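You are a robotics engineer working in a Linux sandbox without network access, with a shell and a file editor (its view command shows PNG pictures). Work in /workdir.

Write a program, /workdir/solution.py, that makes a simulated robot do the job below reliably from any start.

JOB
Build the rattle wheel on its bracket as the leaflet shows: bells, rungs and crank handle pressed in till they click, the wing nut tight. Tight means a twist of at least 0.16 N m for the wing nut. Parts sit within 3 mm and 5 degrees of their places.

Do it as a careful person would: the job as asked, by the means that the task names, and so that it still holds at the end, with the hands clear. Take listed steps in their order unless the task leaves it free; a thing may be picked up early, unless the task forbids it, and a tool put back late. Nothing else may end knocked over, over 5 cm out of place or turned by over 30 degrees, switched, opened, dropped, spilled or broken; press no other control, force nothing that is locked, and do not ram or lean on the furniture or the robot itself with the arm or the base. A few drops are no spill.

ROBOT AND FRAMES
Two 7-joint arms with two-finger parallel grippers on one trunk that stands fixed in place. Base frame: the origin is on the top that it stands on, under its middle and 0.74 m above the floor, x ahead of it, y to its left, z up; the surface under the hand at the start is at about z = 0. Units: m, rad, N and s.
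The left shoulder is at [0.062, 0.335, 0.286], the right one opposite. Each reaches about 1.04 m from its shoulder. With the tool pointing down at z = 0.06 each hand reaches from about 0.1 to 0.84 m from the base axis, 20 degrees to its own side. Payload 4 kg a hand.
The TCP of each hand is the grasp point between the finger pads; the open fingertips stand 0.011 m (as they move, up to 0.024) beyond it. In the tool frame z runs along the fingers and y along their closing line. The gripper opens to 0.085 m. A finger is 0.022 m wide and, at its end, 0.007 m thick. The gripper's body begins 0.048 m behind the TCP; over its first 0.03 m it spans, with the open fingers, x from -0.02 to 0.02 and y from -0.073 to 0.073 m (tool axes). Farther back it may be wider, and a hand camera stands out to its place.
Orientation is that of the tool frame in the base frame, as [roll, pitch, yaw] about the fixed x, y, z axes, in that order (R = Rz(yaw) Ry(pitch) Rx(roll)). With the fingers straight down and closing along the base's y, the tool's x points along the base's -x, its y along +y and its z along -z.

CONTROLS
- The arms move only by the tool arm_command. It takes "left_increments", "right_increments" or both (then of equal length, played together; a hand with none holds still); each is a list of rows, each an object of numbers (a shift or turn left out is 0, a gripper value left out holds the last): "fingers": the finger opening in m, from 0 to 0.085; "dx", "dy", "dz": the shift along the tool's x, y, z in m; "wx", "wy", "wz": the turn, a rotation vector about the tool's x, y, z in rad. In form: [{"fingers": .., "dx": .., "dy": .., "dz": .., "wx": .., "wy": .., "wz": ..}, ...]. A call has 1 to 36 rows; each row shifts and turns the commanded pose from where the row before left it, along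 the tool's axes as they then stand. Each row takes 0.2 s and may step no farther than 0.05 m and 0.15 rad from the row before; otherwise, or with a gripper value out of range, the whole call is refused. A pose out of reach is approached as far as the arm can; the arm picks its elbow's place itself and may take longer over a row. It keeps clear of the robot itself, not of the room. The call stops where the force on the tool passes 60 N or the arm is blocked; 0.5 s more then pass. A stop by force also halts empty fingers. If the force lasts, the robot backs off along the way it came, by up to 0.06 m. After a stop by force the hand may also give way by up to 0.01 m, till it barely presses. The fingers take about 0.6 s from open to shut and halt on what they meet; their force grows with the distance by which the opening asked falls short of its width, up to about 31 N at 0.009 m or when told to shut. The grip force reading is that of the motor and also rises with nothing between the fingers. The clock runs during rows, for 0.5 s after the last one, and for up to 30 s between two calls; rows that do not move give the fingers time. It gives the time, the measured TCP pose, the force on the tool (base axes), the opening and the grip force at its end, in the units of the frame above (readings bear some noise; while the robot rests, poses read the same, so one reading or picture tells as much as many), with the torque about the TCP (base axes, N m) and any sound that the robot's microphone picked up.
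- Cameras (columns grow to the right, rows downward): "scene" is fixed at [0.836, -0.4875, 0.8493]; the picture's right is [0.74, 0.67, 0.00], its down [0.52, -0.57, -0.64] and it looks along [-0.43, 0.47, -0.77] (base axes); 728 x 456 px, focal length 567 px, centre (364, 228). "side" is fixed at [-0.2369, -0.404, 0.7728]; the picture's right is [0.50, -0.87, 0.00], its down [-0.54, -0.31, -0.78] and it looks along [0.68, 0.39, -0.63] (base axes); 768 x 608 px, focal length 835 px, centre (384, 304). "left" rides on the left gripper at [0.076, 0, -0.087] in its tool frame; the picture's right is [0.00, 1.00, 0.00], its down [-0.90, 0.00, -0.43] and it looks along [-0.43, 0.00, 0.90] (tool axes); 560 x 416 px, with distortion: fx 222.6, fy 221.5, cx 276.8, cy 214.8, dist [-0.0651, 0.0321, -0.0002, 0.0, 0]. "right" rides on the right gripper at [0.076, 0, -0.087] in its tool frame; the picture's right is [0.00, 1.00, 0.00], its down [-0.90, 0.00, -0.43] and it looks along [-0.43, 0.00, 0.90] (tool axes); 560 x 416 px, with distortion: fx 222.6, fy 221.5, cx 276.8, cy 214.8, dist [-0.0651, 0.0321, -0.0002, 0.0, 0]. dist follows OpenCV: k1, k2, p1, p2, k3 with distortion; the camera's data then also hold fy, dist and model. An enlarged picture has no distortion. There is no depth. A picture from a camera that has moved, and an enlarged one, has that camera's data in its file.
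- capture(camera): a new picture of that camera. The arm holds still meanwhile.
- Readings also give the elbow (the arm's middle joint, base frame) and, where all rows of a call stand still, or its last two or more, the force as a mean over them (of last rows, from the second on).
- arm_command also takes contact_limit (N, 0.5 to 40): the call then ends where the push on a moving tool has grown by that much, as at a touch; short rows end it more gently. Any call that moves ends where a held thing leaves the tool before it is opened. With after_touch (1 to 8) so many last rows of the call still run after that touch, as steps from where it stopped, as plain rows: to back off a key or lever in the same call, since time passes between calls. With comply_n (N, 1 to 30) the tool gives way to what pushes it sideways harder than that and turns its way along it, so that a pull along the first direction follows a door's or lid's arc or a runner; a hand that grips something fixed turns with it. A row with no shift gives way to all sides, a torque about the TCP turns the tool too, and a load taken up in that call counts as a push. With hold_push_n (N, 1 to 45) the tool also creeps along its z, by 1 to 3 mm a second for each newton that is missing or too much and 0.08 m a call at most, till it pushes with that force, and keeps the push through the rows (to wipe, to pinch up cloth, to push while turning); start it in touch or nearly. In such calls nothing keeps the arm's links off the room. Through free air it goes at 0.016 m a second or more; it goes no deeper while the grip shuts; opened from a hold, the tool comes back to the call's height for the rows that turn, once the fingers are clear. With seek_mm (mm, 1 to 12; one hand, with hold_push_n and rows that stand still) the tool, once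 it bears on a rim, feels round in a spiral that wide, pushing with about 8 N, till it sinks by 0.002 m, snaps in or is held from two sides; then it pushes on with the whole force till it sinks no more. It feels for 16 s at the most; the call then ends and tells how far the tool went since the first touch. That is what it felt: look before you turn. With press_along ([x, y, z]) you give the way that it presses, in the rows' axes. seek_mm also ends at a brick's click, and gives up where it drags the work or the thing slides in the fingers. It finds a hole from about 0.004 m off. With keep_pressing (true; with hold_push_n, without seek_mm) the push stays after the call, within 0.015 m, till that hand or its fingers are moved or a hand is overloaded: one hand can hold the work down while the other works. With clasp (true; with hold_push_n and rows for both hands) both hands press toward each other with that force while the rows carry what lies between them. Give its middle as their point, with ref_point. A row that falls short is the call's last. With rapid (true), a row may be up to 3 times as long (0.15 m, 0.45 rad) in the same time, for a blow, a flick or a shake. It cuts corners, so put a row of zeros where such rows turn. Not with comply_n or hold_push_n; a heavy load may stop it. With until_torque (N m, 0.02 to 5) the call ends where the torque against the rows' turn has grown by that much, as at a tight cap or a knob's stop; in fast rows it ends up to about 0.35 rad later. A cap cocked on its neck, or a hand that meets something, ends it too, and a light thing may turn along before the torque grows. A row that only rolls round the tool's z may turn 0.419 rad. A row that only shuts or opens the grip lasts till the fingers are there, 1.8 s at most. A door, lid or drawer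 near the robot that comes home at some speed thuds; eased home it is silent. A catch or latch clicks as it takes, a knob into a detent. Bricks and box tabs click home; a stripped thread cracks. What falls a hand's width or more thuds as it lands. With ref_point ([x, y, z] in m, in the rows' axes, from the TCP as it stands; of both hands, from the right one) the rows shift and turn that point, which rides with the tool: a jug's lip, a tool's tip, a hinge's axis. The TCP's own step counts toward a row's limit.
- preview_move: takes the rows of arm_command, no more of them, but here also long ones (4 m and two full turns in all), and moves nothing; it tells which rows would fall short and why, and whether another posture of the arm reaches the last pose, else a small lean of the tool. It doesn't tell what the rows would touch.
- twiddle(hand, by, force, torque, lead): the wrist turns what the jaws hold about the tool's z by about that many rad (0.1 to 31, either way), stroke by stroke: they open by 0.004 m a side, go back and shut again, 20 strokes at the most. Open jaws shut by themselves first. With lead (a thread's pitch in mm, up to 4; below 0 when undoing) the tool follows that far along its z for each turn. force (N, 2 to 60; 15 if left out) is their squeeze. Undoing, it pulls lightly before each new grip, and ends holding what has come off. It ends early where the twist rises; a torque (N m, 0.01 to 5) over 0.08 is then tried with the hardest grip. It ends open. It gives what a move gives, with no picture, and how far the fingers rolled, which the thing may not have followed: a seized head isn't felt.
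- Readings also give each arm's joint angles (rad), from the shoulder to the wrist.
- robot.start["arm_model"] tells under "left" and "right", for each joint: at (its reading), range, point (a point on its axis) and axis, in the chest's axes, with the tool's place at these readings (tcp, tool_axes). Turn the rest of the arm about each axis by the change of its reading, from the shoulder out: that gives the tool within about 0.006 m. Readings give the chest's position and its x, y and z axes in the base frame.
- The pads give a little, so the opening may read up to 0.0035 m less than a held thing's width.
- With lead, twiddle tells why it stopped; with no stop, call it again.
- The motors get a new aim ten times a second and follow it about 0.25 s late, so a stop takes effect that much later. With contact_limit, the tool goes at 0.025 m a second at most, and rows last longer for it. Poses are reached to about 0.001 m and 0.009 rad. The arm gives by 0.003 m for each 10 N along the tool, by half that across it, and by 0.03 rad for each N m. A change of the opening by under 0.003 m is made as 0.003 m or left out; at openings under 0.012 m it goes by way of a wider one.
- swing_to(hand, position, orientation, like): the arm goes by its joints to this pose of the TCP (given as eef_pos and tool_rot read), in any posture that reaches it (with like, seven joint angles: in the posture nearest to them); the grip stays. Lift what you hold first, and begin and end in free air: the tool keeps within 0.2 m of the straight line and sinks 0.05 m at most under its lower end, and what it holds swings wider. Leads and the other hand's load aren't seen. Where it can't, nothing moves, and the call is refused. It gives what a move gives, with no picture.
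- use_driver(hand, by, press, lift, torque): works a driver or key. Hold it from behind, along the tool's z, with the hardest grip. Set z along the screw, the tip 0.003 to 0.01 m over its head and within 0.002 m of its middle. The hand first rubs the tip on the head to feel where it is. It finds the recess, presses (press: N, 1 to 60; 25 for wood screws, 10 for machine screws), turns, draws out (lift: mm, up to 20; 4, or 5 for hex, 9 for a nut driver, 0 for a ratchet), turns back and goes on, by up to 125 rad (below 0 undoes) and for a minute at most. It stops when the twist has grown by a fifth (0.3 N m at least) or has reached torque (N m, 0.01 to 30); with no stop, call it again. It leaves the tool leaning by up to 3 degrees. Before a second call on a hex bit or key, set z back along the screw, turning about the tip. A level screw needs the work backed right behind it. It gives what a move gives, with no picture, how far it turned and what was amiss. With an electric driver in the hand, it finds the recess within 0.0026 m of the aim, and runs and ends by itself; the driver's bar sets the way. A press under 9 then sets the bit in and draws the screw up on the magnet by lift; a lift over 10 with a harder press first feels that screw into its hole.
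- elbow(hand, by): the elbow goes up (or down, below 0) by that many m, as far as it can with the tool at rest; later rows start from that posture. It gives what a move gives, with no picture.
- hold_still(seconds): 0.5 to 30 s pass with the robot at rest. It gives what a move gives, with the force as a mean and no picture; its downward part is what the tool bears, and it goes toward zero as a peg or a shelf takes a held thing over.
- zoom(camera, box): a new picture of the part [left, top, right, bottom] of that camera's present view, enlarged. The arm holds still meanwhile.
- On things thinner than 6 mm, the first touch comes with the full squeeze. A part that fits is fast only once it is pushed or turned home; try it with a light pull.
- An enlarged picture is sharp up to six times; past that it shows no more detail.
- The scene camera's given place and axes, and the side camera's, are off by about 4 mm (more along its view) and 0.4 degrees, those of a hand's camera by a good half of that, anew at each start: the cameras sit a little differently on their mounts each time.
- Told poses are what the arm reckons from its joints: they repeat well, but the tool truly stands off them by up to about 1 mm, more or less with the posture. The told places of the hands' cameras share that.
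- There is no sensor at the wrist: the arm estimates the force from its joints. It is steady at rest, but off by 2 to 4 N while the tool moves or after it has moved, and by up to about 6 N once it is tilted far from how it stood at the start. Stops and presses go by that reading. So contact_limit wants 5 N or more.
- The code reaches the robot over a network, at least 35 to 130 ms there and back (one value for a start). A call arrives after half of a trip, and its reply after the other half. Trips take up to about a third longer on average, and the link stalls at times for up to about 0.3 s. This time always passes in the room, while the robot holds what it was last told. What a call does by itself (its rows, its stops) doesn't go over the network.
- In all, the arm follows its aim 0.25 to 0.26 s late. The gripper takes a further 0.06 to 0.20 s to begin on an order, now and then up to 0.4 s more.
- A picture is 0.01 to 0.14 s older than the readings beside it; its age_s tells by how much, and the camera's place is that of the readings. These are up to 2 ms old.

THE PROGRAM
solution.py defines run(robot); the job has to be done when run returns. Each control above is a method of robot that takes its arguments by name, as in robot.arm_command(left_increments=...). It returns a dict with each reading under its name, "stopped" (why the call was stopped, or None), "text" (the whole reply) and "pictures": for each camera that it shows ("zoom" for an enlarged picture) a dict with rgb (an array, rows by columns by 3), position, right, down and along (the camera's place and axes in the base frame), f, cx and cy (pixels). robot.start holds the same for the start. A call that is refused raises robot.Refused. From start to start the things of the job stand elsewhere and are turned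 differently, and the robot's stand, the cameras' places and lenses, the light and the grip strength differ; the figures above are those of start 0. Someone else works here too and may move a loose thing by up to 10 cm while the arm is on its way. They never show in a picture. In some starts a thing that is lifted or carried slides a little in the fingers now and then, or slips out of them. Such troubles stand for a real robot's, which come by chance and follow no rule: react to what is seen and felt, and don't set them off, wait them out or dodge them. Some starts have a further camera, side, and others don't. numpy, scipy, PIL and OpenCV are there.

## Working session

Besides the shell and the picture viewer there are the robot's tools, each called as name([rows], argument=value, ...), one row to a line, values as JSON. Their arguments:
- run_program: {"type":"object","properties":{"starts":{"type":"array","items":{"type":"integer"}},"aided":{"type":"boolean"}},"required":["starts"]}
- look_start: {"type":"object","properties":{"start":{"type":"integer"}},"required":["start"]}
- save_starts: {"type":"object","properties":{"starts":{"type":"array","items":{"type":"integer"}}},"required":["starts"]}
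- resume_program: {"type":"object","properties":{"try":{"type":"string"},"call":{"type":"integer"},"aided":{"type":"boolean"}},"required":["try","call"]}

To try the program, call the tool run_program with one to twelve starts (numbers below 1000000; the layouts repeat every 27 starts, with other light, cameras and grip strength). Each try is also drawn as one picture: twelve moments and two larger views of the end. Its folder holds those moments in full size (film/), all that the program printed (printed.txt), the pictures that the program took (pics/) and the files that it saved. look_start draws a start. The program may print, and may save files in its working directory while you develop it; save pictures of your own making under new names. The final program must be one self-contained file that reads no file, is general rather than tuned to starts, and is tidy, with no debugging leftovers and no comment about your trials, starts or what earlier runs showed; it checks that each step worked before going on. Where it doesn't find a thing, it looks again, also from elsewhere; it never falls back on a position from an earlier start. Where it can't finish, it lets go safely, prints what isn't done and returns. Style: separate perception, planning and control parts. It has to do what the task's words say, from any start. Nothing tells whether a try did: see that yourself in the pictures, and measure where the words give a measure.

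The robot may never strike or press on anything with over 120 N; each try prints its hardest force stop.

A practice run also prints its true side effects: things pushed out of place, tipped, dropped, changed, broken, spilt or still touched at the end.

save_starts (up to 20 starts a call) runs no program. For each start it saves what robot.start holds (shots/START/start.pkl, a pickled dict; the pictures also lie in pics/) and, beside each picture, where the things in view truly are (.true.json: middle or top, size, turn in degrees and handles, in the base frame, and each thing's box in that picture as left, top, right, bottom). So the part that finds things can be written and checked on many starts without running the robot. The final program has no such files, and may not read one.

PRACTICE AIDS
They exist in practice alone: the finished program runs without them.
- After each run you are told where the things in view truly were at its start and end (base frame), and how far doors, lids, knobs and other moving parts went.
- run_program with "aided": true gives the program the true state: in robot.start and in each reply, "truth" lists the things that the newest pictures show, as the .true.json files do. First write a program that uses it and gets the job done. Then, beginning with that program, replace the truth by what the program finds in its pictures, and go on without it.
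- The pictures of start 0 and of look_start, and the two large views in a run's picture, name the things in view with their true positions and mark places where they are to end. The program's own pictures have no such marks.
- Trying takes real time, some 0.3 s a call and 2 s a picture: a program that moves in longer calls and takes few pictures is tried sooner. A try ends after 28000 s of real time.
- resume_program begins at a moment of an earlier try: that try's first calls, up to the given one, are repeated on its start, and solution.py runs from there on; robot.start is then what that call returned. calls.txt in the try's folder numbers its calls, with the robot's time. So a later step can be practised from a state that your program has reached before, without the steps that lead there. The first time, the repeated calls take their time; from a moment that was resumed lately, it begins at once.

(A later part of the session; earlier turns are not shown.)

```bash
cd /workdir; cat src/30_perception.py
```

```text
# ======================================================================================
# Perception: the things' edges are matched to those in the pictures
# ======================================================================================

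Fix = namedtuple('Fix', 'pose support weight count')
NO_FIX = Fix(np.eye(4), 0.0, np.zeros((6, 6)), 0)

# How far a fit may move a thing, along and about the axes of a frame (mm, rad).
ON_ITS_LEVEL = (20, 20, 0, 0, 0, 0.3)
UPRIGHT = (20, 20, 20, 0, 0, 0.3)
ANY_WAY = (20, 20, 20, 0.3, 0.3, 0.3)
CLUTTER = 0.45  # the support that chance edges can give a wrong pose


class View:
    """A picture without distortion, with the pose of the camera that took it."""

    def __init__(self, picture, camera=None, screens=Solids()):
        if camera is None:
            u, _, vt = np.linalg.svd(np.array([picture[axis] for axis in ('right', 'down', 'along')]).T)
            camera = shift(*np.array(picture['position']) * 1000)
            camera[:3, :3] = u @ vt
        self.camera, self.eye, self.screens = camera, camera[:3, 3], screens
        self.image = cv2.GaussianBlur(np.asarray(picture['rgb'], np.float32), (0, 0), 0.7)
        self.focal = float(picture['f'])
        self.centre = np.array([picture['cx'], picture['cy']], float) - 0.5
        self.size = np.array(self.image.shape[1::-1])
        slope = np.linalg.norm(self.image[1:] - self.image[:-1], axis=2)
        self.grain = max(0.6, float(np.percentile(slope, 30)))

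    def project(self, points):
        local = (points - self.eye) @ self.camera[:3, :3]
        return local[..., :2] / np.maximum(local[..., 2:], 1.0) * self.focal + self.centre

    def holds(self, pixels, border=3):
        return ((pixels > border) & (pixels < self.size - 1 - border)).all(-1)

    def pixel_size(self, point):
        return max((point - self.eye) @ self.camera[:3, 2], 1.0) / self.focal

    def onto_level(self, points, z):
        """Where the lines of sight through the points meet the height z."""
        rays = points - self.eye
        return self.eye + rays * ((z - self.eye[2]) / np.minimum(rays[..., 2:], -1e-6))

    def sample(self, pixels, image=None):
        return cv2.remap(self.image if image is None else image, np.clip(pixels, -9, 9999).astype(np.float32), None,
                         cv2.INTER_LINEAR, borderMode=cv2.BORDER_REPLICATE)

    def colours(self, points):
        return self.sample(self.project(np.asarray(points, float))[None])[0]

    def visible_edges(self, shape, pose, screens, spacing):
        """The shape's edge points in sight, about `spacing` pixels apart, and their directions."""
        step = spacing * self.pixel_size(apply(pose, (0, 0, shape.level)))
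        points, directions = shape.edges(pose, self.eye, step)
        keep = self.holds(self.project(points))
        points, directions = points[keep], directions[keep]
        keep = ~(shape.solids.moved(pose).hide(self.eye, points) | (screens + self.screens).hide(self.eye, points, 0))
        return points[keep], directions[keep]


class EdgeProbe:
    """The picture's edges across each visible edge point of a shape."""

    def __init__(self, view, shape, pose, screens, width):
        self.view = view
        points, directions = view.visible_edges(shape, pose, screens, 4.0)
        self.local = apply(inverse(pose), points)
        self.pixels = view.project(points)
        along = unit(view.project(points + 0.01 * directions) - self.pixels)
        self.across = along[:, ::-1] * [1, -1]
        steps = np.arange(-width - 1, width + 1.01, 0.5)
        self.offsets = self.strengths = np.zeros((len(points), 1))
        if not len(points):
            return
        line = self.pixels[:, None] + self.across[:, None] * steps[:, None]
        bands = [view.sample(line + along[:, None] * aside) for aside in (-1.5, 0, 1.5)]
        slope = 2 * np.linalg.norm(gaussian_filter1d(sum(bands) / 3, 1.2, axis=1, order=1, mode='nearest'), axis=2)
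        askew = np.linalg.norm(bands[2] - bands[0], axis=2)[:, 1:-1] / 3
        before, here, after = slope[:, :-2], slope[:, 1:-1], slope[:, 2:]
        peak = (here > before) & (here >= after) & (askew < 0.5 * here)
        self.offsets = steps[1:-1] + 0.25 * (before - after) / np.minimum(before - 2 * here + after, -1e-6) * peak
        self.strengths = np.where(peak, here ** 2 / (here ** 2 + (2.5 * view.grain) ** 2), 0)

    def match(self, pose, blur):
        """For a pose: the points, their pixel errors, their weights, and the error per mm of shift."""
        view, points = self.view, apply(pose, self.local)
        pixels = view.project(points)
        errors = ((pixels - self.pixels) * self.across).sum(1)[:, None] - self.offsets
        merit = self.strengths / (1 + (errors / blur) ** 2) ** 2
        best = np.arange(len(points)), merit.argmax(1)
        depth = (points - view.eye) @ view.camera[:3, 2]
        slope = np.c_[self.across * view.focal, -((pixels - view.centre) * self.across).sum(1)] / depth[:, None]
        return points, errors[best], merit[best], slope @ view.camera[:3, :3].T


def fit(views, shape, guess, freedom, screens=Solids(), axes=np.eye(3), widths=(9, 5, 3)):
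    """Moves a shape from a guess till its edges lie on those in the views.

    The fix tells the share of its edges that the pictures bear out (support) and the
    information about a shift and turn of the shape along `axes` (weight).
    """
    freedom = np.array(freedom, float)
    free, pose, moved = freedom > 0, guess.copy(), np.zeros(6)
    for width in widths:
        probes = [EdgeProbe(view, shape, pose, screens, width) for view in views]
        if sum(len(probe.local) for probe in probes) < 12:
            return NO_FIX._replace(pose=guess)
        for blur in np.geomspace(width, width / 2.5, 6):
            points, errors, merits, slopes = map(np.concatenate, zip(*(p.match(pose, blur) for p in probes)))
            rows = np.c_[slopes @ axes, np.cross(points - pose[:3, 3], slopes) @ axes]
            weight = (rows.T * merits) @ rows / blur ** 2
            pull = (rows.T * merits) @ errors / blur ** 2
            prior = 1 / freedom[free] ** 2
            step = np.zeros(6)
            step[free] = -np.linalg.solve(weight[np.ix_(free, free)] + np.diag(prior), pull[free] + prior * moved[free])
            moved += step
            pose[:3, 3] += axes @ step[:3]
            pose[:3, :3] = Rotation.from_rotvec(axes @ step[3:]).as_matrix() @ pose[:3, :3]
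    merits = np.concatenate([probe.match(pose, 3.0)[2] for probe in probes])
    return Fix(pose, float(merits.mean()), weight, len(merits))


def sweep(view, shape, guess, reach, yaws=(0.0,), count=1, screens=Solids()):
    """The likeliest (score, pose) of a shape slid up to `reach` from a guess and turned by the yaws."""
    middle = apply(guess, (0, 0, shape.level))
    cell = max(view.pixel_size(middle), min(shape.radius / 30, reach / 10))
    stencils = []
    for yaw in yaws:
        pose = shift(*middle) @ about('z', yaw) @ shift(*-middle) @ guess
        points, directions = view.visible_edges(shape, pose, screens, 1.5 * cell / view.pixel_size(middle))
        spots, ahead = view.onto_level(points, middle[2]), view.onto_level(points + 0.01 * directions, middle[2])
        if len(spots) >= 8:
            stencils.append((pose, spots - middle, unit(ahead - spots), np.zeros(len(spots), int)))
    return match_stencils(view, stencils, [middle], cell, reach, count) if stencils else []


def scan(view, shape, middle, reach, levels, yaws, count):
    """As sweep, but far and wide: by the shape's level edges, which look alike wherever it stands."""
    cell = max(2.0, shape.radius / 60)
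    points, directions = shape.edges(np.eye(4), np.array([0, 0, 2000.0]), 1.5 * cell)
    misses = np.abs(points[:, 2:] - np.array(levels))
    keep = (misses.min(1) < 1.5) & (np.abs(directions[:, 2]) < 0.01)
    stencils = [(upright(*middle, 0, yaw), apply(about('z', yaw), points[keep]),
                 apply(about('z', yaw), directions[keep]), misses.argmin(1)[keep]) for yaw in yaws]
    return match_stencils(view, stencils, [np.r_[middle, z] for z in levels], cell, reach, count)


def match_stencils(view, stencils, middles, cell, reach, count):
    """Slides stencils (pose, spots, directions, level of each spot) over the picture redrawn from above."""
    span = int(max(np.abs(spots[:, :2]).max() for _, spots, _, _ in stencils) / cell) + 2
    inner = int(reach / cell) + 1
    fields = [edge_field(view, middle, cell, span + inner) for middle in middles]
    best, which = np.full((2 * inner + 1,) * 2, -1.0, np.float32), np.zeros((2 * inner + 1,) * 2, int)
    for index, (_, spots, along, levels) in enumerate(stencils):
        kernels = np.zeros((len(fields), 2 * span + 1, 2 * span + 1, 2), np.float32)
        columns, rows = np.round(spots[:, :2] / cell).astype(int).T + span
        doubled = np.c_[along[:, 1] ** 2 - along[:, 0] ** 2, -2 * along[:, 0] * along[:, 1]]
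        np.add.at(kernels, (levels, rows, columns), doubled / len(spots))
        score = sum(cv2.matchTemplate(field, kernel, cv2.TM_CCORR) for field, kernel in zip(fields, kernels))
        which[score > best] = index
        best = np.maximum(best, score)
    rows, columns = np.nonzero(best == maximum_filter(best, max(3, span // 3)))
    order = np.argsort(-best[rows, columns])[:count]
    return [(float(best[r, c]), shift((c - inner) * cell, (r - inner) * cell) @ stencils[which[r, c]][0])
            for r, c in zip(rows[order], columns[order])]


def edge_field(view, middle, cell, half):
    """The directions of the picture's edges on a level square, as doubled angles."""
    steps = np.arange(-half, half + 1) * cell
    grid = np.stack(np.meshgrid(steps, steps, [0.0]), -1)[:, :, 0] + middle
    pixels = view.project(grid)
    coarser = cell / view.pixel_size(middle)
    image = cv2.GaussianBlur(view.image, (0, 0), 0.45 * coarser) if coarser > 1.3 else view.image
    plan = view.sample(pixels, image)
    gx, gy = cv2.Scharr(plan, -1, 1, 0) / 32, cv2.Scharr(plan, -1, 0, 1) / 32
    field = np.dstack([(gx * gx - gy * gy).sum(2), (2 * gx * gy).sum(2)])
    power = (gx * gx + gy * gy).sum(2)
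    floor = np.maximum((3 * view.grain) ** 2, 0.15 * cv2.dilate(power, np.ones((5, 5), np.uint8)))
    field *= (view.holds(pixels) / (power + floor))[..., None]
    return cv2.GaussianBlur(field.astype(np.float32), (0, 0), 0.7)


def calibrate_mount(sightings):
    """The hand camera's true pose on the tool, and the pose of the thing that it saw.

    Each sighting is (tool pose, camera pose taken for it, fix); the thing stands on the table.
    """
    whiteners = []
    for tool, _, fix in sightings:
        lever = np.eye(6)
        lever[:3, 3:] = np.cross(np.eye(3), tool[:3, 3] - fix.pose[:3, 3])
        wobble = lever @ np.diag([0.2, 0.2, 0.2, 1e-3, 1e-3, 1e-3]) ** 2 @ lever.T
        spread = np.linalg.inv(fix.weight / 4 + np.diag(1 / np.array(ANY_WAY) ** 2)) + wobble
        whiteners.append(np.linalg.inv(np.linalg.cholesky(spread)))
    first = sightings[0][2].pose
    start = upright(*first[:2, 3], 0, yaw_of(first))
    scale = np.array([2.5, 2.5, 2.5, 0.004, 0.004, 0.004, 50, 50, 1.0, 0.002, 0.002, 1])

    def unpack(x):
        return CAMERA_MOUNT @ twist((x * scale)[:6]), start @ twist((x * scale)[6:])

    def errors(x):
        mount, thing = unpack(x)
        misses = []
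        for (tool, camera, fix), whitener in zip(sightings, whiteners):
            expected = camera @ inverse(tool @ mount) @ thing
            misses.append(whitener @ np.r_[expected[:3, 3] - fix.pose[:3, 3],
                                           untwist(expected @ inverse(fix.pose))[3:]])
        return np.concatenate([x] + misses)

    solution = least_squares(errors, np.zeros(12), loss='soft_l1', f_scale=2.0)
    return unpack(solution.x) + (float(np.sqrt(np.mean(solution.fun[12:] ** 2))),)


def redness(colour):
    return (colour[0] - colour[1]) / (colour[0] + colour[1] + 1)


def face_colour(view, pose, radius, z):
    """The middling colour on a circle about a thing's axis."""
    angles = np.linspace(0, TURN, 24, endpoint=False)
    return np.median(view.colours(apply(pose, np.c_[radius * np.cos(angles), radius * np.sin(angles), [z] * 24])), 0)


def colour_fits(view, shape, pose):
    """The two discs have like edges; the hub is the red one."""
    if shape not in (HUB, COVER):
        return True
    return (redness(face_colour(view, pose, 33, shape.level)) > 0.24) == (shape is HUB)


def share_in_sight(view, shape, fix):
    step = 4 * view.pixel_size(apply(fix.pose, (0, 0, shape.level)))
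    return fix.count / max(len(shape.edges(fix.pose, view.eye, step)[0]), 1)


def find_on_table(views, shape, middle, reach, screens=Solids()):
    """Where a large thing may stand within reach of a spot: (score, pose), the likeliest first."""
    levels, period, step, flips = {
        HUB: ([12], 60, 10, 1), COVER: ([10], 60, 10, 1), BRACKET: ([15.5], 180, 3, 2),
        FULL_HOLDER: ([20], 180, 3, 2), LEAFLET: ([0, 265], 360, 2, 1)}[shape]

    def judge(view, pose):
        fix = fit([view], shape, pose, ON_ITS_LEVEL, screens, widths=(8, 4, 3))
        faces = shape is not LEAFLET or apply(inverse(fix.pose @ LEAFLET_FACE), view.eye)[2] > 100
        if faces and share_in_sight(view, shape, fix) > 0.4 and colour_fits(view, shape, fix.pose):
            return fix
        return None

    found = []
    for view in views:
        poses = [pose for _, pose in scan(view, shape, middle, reach, levels, np.arange(0, period, step) * DEG, 14)]
        fixes = [judge(view, pose @ about('z', flip * np.pi)) for pose in poses for flip in range(flips)]
        for fix in sorted(filter(None, fixes), key=lambda fix: -fix.support)[:4]:
            agreeing = [fix]
            for other in views:
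                if other is not view:
                    agreeing += filter(None, [judge(other, pose) for _, pose in sweep(other, shape, fix.pose, 22)])
            agreeing = [each for each in agreeing if each is fix or each.support > CLUTTER]
            pose = fix.pose.copy()
            pose[:3, 3] = np.mean([each.pose[:3, 3] for each in agreeing], axis=0)
            found.append((sum(each.support - CLUTTER for each in agreeing), pose))
    return sorted(found, key=lambda entry: -entry[0])


def locate(view, shape, guess, reach, yaws, freedom, screens):
    """The best fix of a shape near a guess."""
    best = NO_FIX._replace(pose=guess)
    for _, pose in sweep(view, shape, guess, reach, yaws, 3, screens):
        sight = apply(pose, (0, 0, shape.level)) - view.eye
        for rise in (0, 3, -3) if freedom[2] > 2 else (0,):
            fix = fit([view], shape, shift(*sight * rise / sight[2]) @ pose, freedom, screens)
            best = max(best, fix, key=lambda each: each.support)
            if best.support > 0.8:
                return best
    return best


def turn_to_pegs(view, shape, pose, screens):
    """A disc's pose turned by whole holes till its pegs lie where they show; None if they do not show."""
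    peg_shape, places = PEGS[shape]
    screens = screens + shape.solids.moved(pose)
    scores = []
    for turn in range(6 // len(places)):
        fixes = [fit([view], peg_shape, pose @ about('z', turn * 60 * DEG) @ place, (0.3, 0.3, 0, 0, 0, 0), screens,
                     widths=(3,)) for place in places]
        scores.append(max(fix.support for fix in fixes))
    second, first = np.sort(scores)[-2:]
    return pose @ about('z', np.argmax(scores) * 60 * DEG) if first > max(0.4, second + 0.15) else None


class Thing:
    """Something whose place is known; it moves with its carrier, if it has one."""

    def __init__(self, shape, pose, carrier=None):
        self.shape, self.mounted = shape, False
        self.put(pose, carrier)

    def put(self, pose, carrier=None):
        self.carrier, self.local = carrier, inverse(carrier.pose) @ pose if carrier else pose

    @property
    def pose(self):
        return self.carrier.pose @ self.local if self.carrier else self.local

    def rides_on(self, other):
        return self is other or isinstance(self.carrier, Thing) and self.carrier.rides_on(other)


class World:
    """What is known of the things on the table."""

    def __init__(self):
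        self.things = []

    def add(self, shape, pose, carrier=None):
        self.things.append(Thing(shape, pose, carrier))
        return self.things[-1]

    def all(self, shape):
        return [thing for thing in self.things if thing.shape is shape]

    def one(self, shape):
        return self.all(shape)[0]

    def apart_from(self, subject):
        return [thing for thing in self.things if subject is None or not thing.rides_on(subject)]

    def screens(self, subject=None):
        """What may hide the subject."""
        return sum((thing.shape.solids.moved(thing.pose) for thing in self.apart_from(subject)), Solids())

    def obstacles(self, subject=None):
        return sum((thing.shape.hull.moved(thing.pose) for thing in self.apart_from(subject)), Solids())

    def assembly(self, subject):
        """One shape for a thing and all that it carries."""
        riders = [thing for thing in self.things if thing is not subject and thing.rides_on(subject)]
        return subject.shape.joined([(thing.shape, inverse(subject.pose) @ thing.pose) for thing in riders])
```

```bash
cd /workdir; cat src/50_planning.py src/60_control.py
```

```text
# ======================================================================================
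# Planning: how to hold each part, and the ways between
# ======================================================================================

Grip = namedtuple('Grip', 'width floor')  # floor: how far over the part's underside the fingers end
GRIPS = {SPACER: Grip(20, 4), HUB: Grip(26, 36), BELL: Grip(20, 11), RUNG: Grip(12, 44),
         COVER: Grip(28, 12.5), WASHER: Grip(24, 1.3), NUT: Grip(17.6, 2.5), CRANK: Grip(19, 14)}
ROOM_TO_CLOSE = 12  # the jaws come open by this much more than the part's width
LOOK_BACK = 45  # a part is looked at from this far before its grasp
LONGEST_REACH, SHORTEST_REACH = 722, 262
WIDEST_ROLL = 150 * DEG
HEADINGS = np.arange(0, 360, 15) * DEG
TILTS = np.array([0, 10, -10, 20, 30, 40, 50, 60]) * DEG
FIXTURES = (Solids.box((-300, 1500), (-1300, 1300), (-50, 0)) + stack((60, 0, 130), (35, 130, 900))
            + stack((50, 0, 350)).moved(shift(62, 335)) + stack((50, 0, 350)).moved(shift(62, -335)))

Transfer = namedtuple('Transfer', 'cost arm grasp goal')  # grasp: the tool's pose in the part's frame


def pointing(heading, tilt=0.0):
    """The tool turned fingers down, its camera toward the heading, its fingers swung that way by the tilt."""
    return about('z', heading) @ about('y', -tilt) @ about('x', np.pi)


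def heading_of(tool):
    return bearing(tool[:2, 1]) + np.pi / 2


def grasp_on(grip, heading, tilt):
    """The tool's pose in a part's frame. A tilted hand takes the part near the low corner of its pads."""
    aside = np.clip(tilt / (15 * DEG), -1, 1) * 5
    rise = (11 - abs(aside)) * abs(np.sin(tilt))
    return shift(z=grip.floor + rise) @ pointing(heading, tilt) @ shift(aside, 0, -fingertip(grip.width))


def wrist_of(tool):
    return apply(tool, (0, 0, -WRIST_BEHIND_TCP))


def roll_of(arm, tool):
    """How far the last joint stands from its middle, where the camera faces away from the shoulder."""
    return wrap(heading_of(tool) - bearing(wrist_of(tool) - arm.shoulder))


def forearm_cloud(arm, tool):
    """Points under and beside the forearm, with the elbow up."""
    wrist = wrist_of(tool)
    length = np.clip(np.linalg.norm(wrist - arm.shoulder), 110, UPPER_ARM + FOREARM)
    ahead = unit(wrist - arm.shoulder)
    side = unit(np.cross((0, 0, 1), ahead))
    along = (length ** 2 + UPPER_ARM ** 2 - FOREARM ** 2) / (2 * length)
    elbow = arm.shoulder + along * ahead + np.sqrt(max(UPPER_ARM ** 2 - along ** 2, 0)) * np.cross(ahead, side)
    line = np.linspace(wrist, elbow, 12)
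    return np.vstack([line - (0, 0, 50), line + 42 * side - (0, 0, 30), line - 42 * side - (0, 0, 30)])


def strain(arm, tool):
    """The cost of a pose to the arm; infinite out of reach."""
    reach, roll = np.linalg.norm(wrist_of(tool) - arm.shoulder), abs(roll_of(arm, tool))
    if not SHORTEST_REACH < reach < LONGEST_REACH or roll > WIDEST_ROLL:
        return np.inf
    return (max(0, reach - 685) / 30) ** 2 + max(0, 310 - reach) / 30 + 0.5 * (roll / WIDEST_ROLL) ** 4


def crowding(arm, tool, gap, obstacles):
    """The cost of the hand's nearness to things; infinite where it would touch."""
    cloud = np.vstack([apply(tool, hand_cloud(round(gap))), forearm_cloud(arm, tool)])
    distances = (obstacles + FIXTURES).distances(cloud)
    return np.inf if distances.min() < 0.8 else float((2 * np.maximum(0, 1 - distances / 12) ** 3
                                                       + 0.1 * (1 - distances / 30)).sum())


def pose_cost(arm, tools, gap, obstacles, passed=()):
    """The cost of standing at each of the tool poses, and of reaching the passed ones."""
    cost = max(strain(arm, tool) for tool in list(tools) + list(passed))
    if np.isfinite(cost):
        cost += max(crowding(arm, tool, gap, obstacles) for tool in tools)
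    return cost


def tilt_cost(tilt):
    return abs(tilt) / (14 * DEG) + 0.2 * (tilt < 0)


def plan_transfer(world, arms, part, goals, free_yaw, entry):
    """The cheapest way to take a part to one of the goal poses, coming down on it from the height `entry`.

    The first arm is preferred. With free_yaw the part may end turned any way about the vertical.
    """
    grip, obstacles = GRIPS[part.shape], world.obstacles(part)
    gap = grip.width + ROOM_TO_CLOSE
    headings = np.array([0, np.pi]) if part.shape is NUT else HEADINGS
    lift = shift(z=70 if part.shape.radius < 30 else 30)
    best = None
    for arm_index, arm in enumerate(arms):
        for tilt in TILTS:
            base = tilt_cost(tilt) + 6 * arm_index
            if best and base > best.cost:
                continue

            @functools.lru_cache(maxsize=None)
            def place_cost(goal_index, heading):
                goal = goals[goal_index]
                tool = goal @ grasp_on(grip, heading * DEG, tilt)
                return pose_cost(arm, [tool], gap, obstacles, [shift(z=entry - goal[2, 3]) @ tool])

            for heading in headings:
                grasp = grasp_on(grip, heading, tilt)
                tool = part.pose @ grasp
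                cost = base + pose_cost(arm, [tool, tool @ shift(z=-LOOK_BACK / 2), tool @ shift(z=-LOOK_BACK)],
                                        gap, obstacles, [lift @ tool])
                if not np.isfinite(cost) or best and cost > best.cost:
                    continue
                for index in range(len(goals)):
                    for spin in HEADINGS if free_yaw else (0.0,):
                        goal = goals[index] @ about('z', spin)
                        rolls = [roll_of(arm, pose) for pose in (arm.pose, tool, goal @ grasp)]
                        total = (cost + place_cost(index, round((heading + spin) / DEG) % 360)
                                 + 0.08 * np.abs(np.diff(rolls)).sum())
                        if np.isfinite(total) and (best is None or total < best.cost):
                            best = Transfer(total, arm, grasp, goal)
    return best


def plan_stance(world, arm, pose, grip, gap, subject=None, back=0.0, rolls=None):
    """The cheapest tool pose for a grip on something upright at a pose, drawn back along the tool."""
    obstacles, outward = world.obstacles(subject), bearing(pose[:3, 3] - arm.shoulder)
    best, best_cost = None, np.inf
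    for tilt in TILTS:
        if tilt_cost(tilt) > best_cost:
            continue
        for heading in outward + (HEADINGS if rolls is None else np.array(rolls)):
            tool = shift(*pose[:3, 3]) @ grasp_on(grip, heading, tilt) @ shift(z=-back)
            cost = tilt_cost(tilt) + pose_cost(arm, [tool], gap, obstacles, [shift(z=25) @ tool])
            cost += 0.15 * abs(roll_of(arm, tool) - roll_of(arm, arm.pose))
            if cost < best_cost:
                best, best_cost = tool, cost
    return best


def plan_stroke(world, arm, disc_thing, grip, angle):
    """A grasp on the boss of a disc on the axle, and how much of the angle the hand can turn it by."""
    centre, wheel = shift(*disc_thing.pose[:3, 3]), world.one(HUB)
    gap, step = grip.width + ROOM_TO_CLOSE, np.sign(angle) * HEADINGS[1]
    riders = sum((thing.shape.hull.moved(thing.pose) for thing in world.things
                  if thing.rides_on(wheel) and thing is not disc_thing), Solids())
    fixed = world.obstacles(wheel)
    best = (np.inf, None, 0.0)
    for tilt in TILTS[:5]:
        tools = [centre @ grasp_on(grip, heading, tilt) for heading in np.arange(len(HEADINGS)) * step]
        costs = [pose_cost(arm, [tool], gap, fixed, [shift(z=30) @ tool]) for tool in tools]
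        for start, tool in enumerate(tools):
            count = 0
            while count * abs(step) < abs(angle) and np.isfinite(costs[(start + count + 1) % len(tools)]):
                count += 1
            if not count or not np.isfinite(costs[start]):
                continue
            turned = min(count * abs(step), abs(angle))
            cost = (tilt_cost(tilt) + max(costs[(start + k) % len(tools)] for k in range(count + 1))
                    + crowding(arm, tool, gap, riders) + 3 * (np.ceil(abs(angle) / turned - 1e-6) - 1))
            if cost < best[0]:
                best = cost, tool, np.sign(angle) * turned
    return best[1:]


class HeightMap:
    """How high things stand at and near each spot of the table."""
    CELL, CORNER, MARGIN = 3.0, np.array([-300.0, -1200.0]), 12.0

    def __init__(self, things):
        self.heights = np.zeros((600, 800), np.float32)
        for thing in things:
            points = apply(thing.pose, thing.shape.cloud)
            np.maximum.at(self.heights, self.cells(points), points[:, 2])
        size = 2 * int(self.MARGIN / self.CELL) + 1
        self.heights = cv2.dilate(self.heights, cv2.getStructuringElement(cv2.MORPH_ELLIPSE, (size, size)))

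    def cells(self, points):
        index = np.round((points[:, :2] - self.CORNER) / self.CELL).astype(int)
        return tuple(np.clip(index, 0, np.array(self.heights.shape) - 1).T)

    def lift_needed(self, points):
        return max(0.0, float((self.heights[self.cells(points)] + self.MARGIN - points[:, 2]).max()))


def between(start, goal, turn, share):
    """A pose part way from one to the other, the heading turning by the given angle in all."""
    lean = untwist(inverse(about('z', turn) @ start) @ goal)[3:]
    pose = about('z', turn * share) @ start @ twist(np.r_[0, 0, 0, lean * share])
    pose[:3, 3] = start[:3, 3] + (goal[:3, 3] - start[:3, 3]) * share
    return pose


def plan_way(world, arm, goal, gap, held):
    """Tool poses from where the arm is to over the goal, lifted just enough to pass over everything."""
    start = arm.aim
    turn = roll_of(arm, goal) - roll_of(arm, start) + wrap(
        bearing(wrist_of(goal) - arm.shoulder) - bearing(wrist_of(start) - arm.shoulder))
    lean = np.linalg.norm(untwist(inverse(about('z', turn) @ start) @ goal)[3:])
    count = int(max(np.linalg.norm(goal[:3, 3] - start[:3, 3]) / 12, (abs(turn) + lean) / 0.07)) + 1
    shares = np.linspace(0, 1, count + 1)
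    poses = [between(start, goal, turn, share) for share in shares]
    cloud = np.vstack([hand_cloud(round(gap)), hand_cloud(round(arm.gap))]
                      + ([apply(held.local, held.shape.cloud)] if held else []))
    heights = HeightMap(world.apart_from(held))
    lifts = np.array([heights.lift_needed(np.vstack([apply(pose, cloud), forearm_cloud(arm, pose)])) for pose in poses])
    taut = lifts.copy()
    for i in range(count):
        for j in range(i + 2, count + 1):
            taut[i:j + 1] = np.maximum(taut[i:j + 1], np.linspace(lifts[i], lifts[j], j - i + 1))
    return [shift(z=lift) @ pose for lift, pose in zip(taut, poses)]


# ======================================================================================
# Control: one arm with its gripper and camera
# ======================================================================================

CLICKS = ('snap', 'click')


class Setback(Exception):
    """A step did not work; it can be tried again."""


class Slipped(Setback):
    """The held part left the fingers."""


class Impasse(Exception):
    """The job cannot go on."""


def zoom_box(pixel, half_height, size):
    """A box of the picture's own proportions about a pixel, moved to lie inside it."""
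    size = np.array(size, float)
    half = np.clip(half_height / size[1], 1 / 12, 1 / 2) * size
    middle = np.clip(pixel, half, size - half)
    return [int(round(value)) for value in np.r_[middle - half, middle + half]]


class Arm:
    """Moves one arm by poses. `aim` follows the pose that the arm was last told; `pose` is the measured one."""

    def __init__(self, robot, side):
        self.robot, self.side = robot, side
        start = robot.start
        model = start['arm_model'][side]
        self.shoulder = (np.array(start['chest position']) + model['point'][1] @ np.array(start['chest axes'])) * 1000
        self.lens = {key: start['pictures'][side][key] for key in ('f', 'cx', 'cy')}
        self.picture_size = start['pictures'][side]['rgb'].shape[1::-1]
        self.mount, self.calibrated = CAMERA_MOUNT, False
        self.sounds, self.held, self.aim_is_sure = [], None, True
        self.read(start)
        self.aim = self.pose

    def read(self, reply):
        self.pose = shift(*np.array(reply[self.side + '_eef_pos']) * 1000)
        self.pose[:3, :3] = Rotation.from_euler('xyz', reply[self.side + '_tool_rot']).as_matrix()
        self.gap = reply[self.side + '_finger_gap'] * 1000
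        self.force = np.array(reply[self.side + '_ft_force'], float)
        self.torque = np.array(reply[self.side + '_torque'], float)
        self.stopped = reply['stopped']
        self.sounds += [line for line in reply['text'].splitlines() if line.startswith('heard')]

    def heard(self, *words):
        return any(word in sound for sound in self.sounds for word in words)

    def run(self, poses, gap=None, **options):
        """Plays one row for each pose. Returns whether a touch or a twist ended it early."""
        poses = list(poses)
        while poses:
            batch, poses = poses[:36], poses[36:]
            rows = []
            for before, after in zip([self.aim] + batch, batch):
                step = untwist(inverse(before) @ after) * [1e-3, 1e-3, 1e-3, 1, 1, 1]
                rows.append({key: float(value) for key, value in zip(('dx', 'dy', 'dz', 'wx', 'wy', 'wz'), step)
                             if abs(value) > 1e-7} or {'dz': 0.0})
            if gap is not None:
                rows[0]['fingers'] = min(gap, 85) / 1000
            self.read(self.robot.arm_command(**{self.side + '_increments': rows}, **options))
            self.aim = batch[-1]
            if self.stopped or 'hold_push_n' in options:
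                self.aim, self.aim_is_sure = self.pose, False
            if self.held and gap is None and ('left the tool' in (self.stopped or '')
                                              or self.gap < GRIPS[self.held.shape].width / 3):
                raise Slipped(f'the {self.held.shape.name} slipped out of the fingers')
            if self.stopped:
                if options:
                    return True
                raise Setback(f'the {self.side} arm was stopped: {self.stopped}')
        return False

    def line(self, goal, step, start=None):
        """Poses on the straight way to a goal."""
        start = self.aim if start is None else start
        turn = untwist(inverse(start) @ goal)[3:]
        count = int(max(np.linalg.norm(goal[:3, 3] - start[:3, 3]) / step, np.linalg.norm(turn) / 0.1)) + 1
        return [between(start, goal, 0.0, k / count) for k in range(1, count + 1)]

    def glide(self, poses, gap=None):
        """Runs through free air, and learns from where the arm comes to rest what it is truly told."""
        self.run(list(poses) + [poses[-1]], gap)
        miss = untwist(inverse(self.aim) @ self.pose)
        self.aim = self.aim @ twist(miss * (0.4 if self.aim_is_sure else 1.0))
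        self.aim_is_sure = True

    def settle(self, goal):
        """Goes to a nearby pose, and corrects till it stands there."""
        for _ in range(2):
            self.glide(self.line(goal, 15))
            miss = untwist(inverse(goal) @ self.pose)
            if np.linalg.norm((miss[:3] + np.cross(miss[3:], (0, 0, 40)))[:2]) < 0.7:
                break

    def follow(self, way, goal, gap=None):
        """Rises to a way, follows it and comes down on the goal."""
        stride, poses = (30 if self.held else 42), []
        if way[0][2, 3] - self.aim[2, 3] > 1:
            first = shift(z=min(16, way[0][2, 3] - self.aim[2, 3])) @ self.aim
            poses += self.line(first, 8) + self.line(way[0], 22, first) + [way[0]]
        last = poses[-1] if poses else self.aim
        for pose, following in zip(way[1:], way[2:] + [None]):
            step = None if following is None else untwist(inverse(last) @ following)
            if step is None or np.linalg.norm(step[:3]) > stride or np.linalg.norm(step[3:]) > 0.148:
                step = untwist(inverse(last) @ pose)
                fits = np.linalg.norm(step[:3]) <= stride and np.linalg.norm(step[3:]) <= 0.148
                poses += [pose] if fits else self.line(pose, stride, last)
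                last = pose
        if way[-1][2, 3] - goal[2, 3] > 1:
            poses += [way[-1]] + self.line(goal, 20, way[-1])
        self.glide(poses, gap)

    def nudge(self, *offsets, step=8, **options):
        """Shifts the tool by one offset after the other, along the base's axes."""
        poses = [self.aim]
        for offset in offsets:
            poses += self.line(shift(*offset) @ poses[-1], step, poses[-1])
        return self.run(poses[1:], **options)

    def press(self, force, travel):
        """Pushes down till it clicks, the force is reached or the tool has sunk by `travel`, and eases off.

        Under load the arm creeps outward, so it goes in steps and steers back to keep the push straight.
        """
        start, before, unloaded = self.pose[:3, 3], self.aim, self.force
        inward, level = unit((self.shoulder - start) * (1, 1, 0)), np.array([1.0, 1.0, 0.0])
        for _ in range(20):
            if self.heard(*CLICKS) or self.force[2] > force - 1 or start[2] - self.pose[2, 3] > travel:
                break
            drift = (self.pose[:3, 3] - start - 0.1 * (self.force - unloaded)) * level
            step = np.clip((force - self.force[2]) / 2.5, 1.5, 4.0)
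            self.nudge(step * (0.16 * inward - (0, 0, 1)) - 0.8 * drift, (0, 0, 0))
        self.run(self.line(shift(z=self.pose[2, 3] - start[2]) @ before, 6))

    def set_gap(self, gap):
        self.run([self.aim], gap)

    def look(self, point, size):
        """A picture of about `size` mm around a point."""
        camera = self.pose @ self.mount
        local = apply(inverse(camera), point)
        ray = local[:2] / max(local[2], 1.0)
        pixel = ray * (1 - 0.05 * min(ray @ ray, 1.0)) * self.lens['f'] + (self.lens['cx'], self.lens['cy'])
        box = zoom_box(pixel, self.lens['f'] * size / 2 / max(local[2], 1.0), self.picture_size)
        picture = self.robot.zoom(camera=self.side, box=box)['pictures']['zoom']
        return View(picture, camera, fingers(self.gap).moved(self.pose))
```

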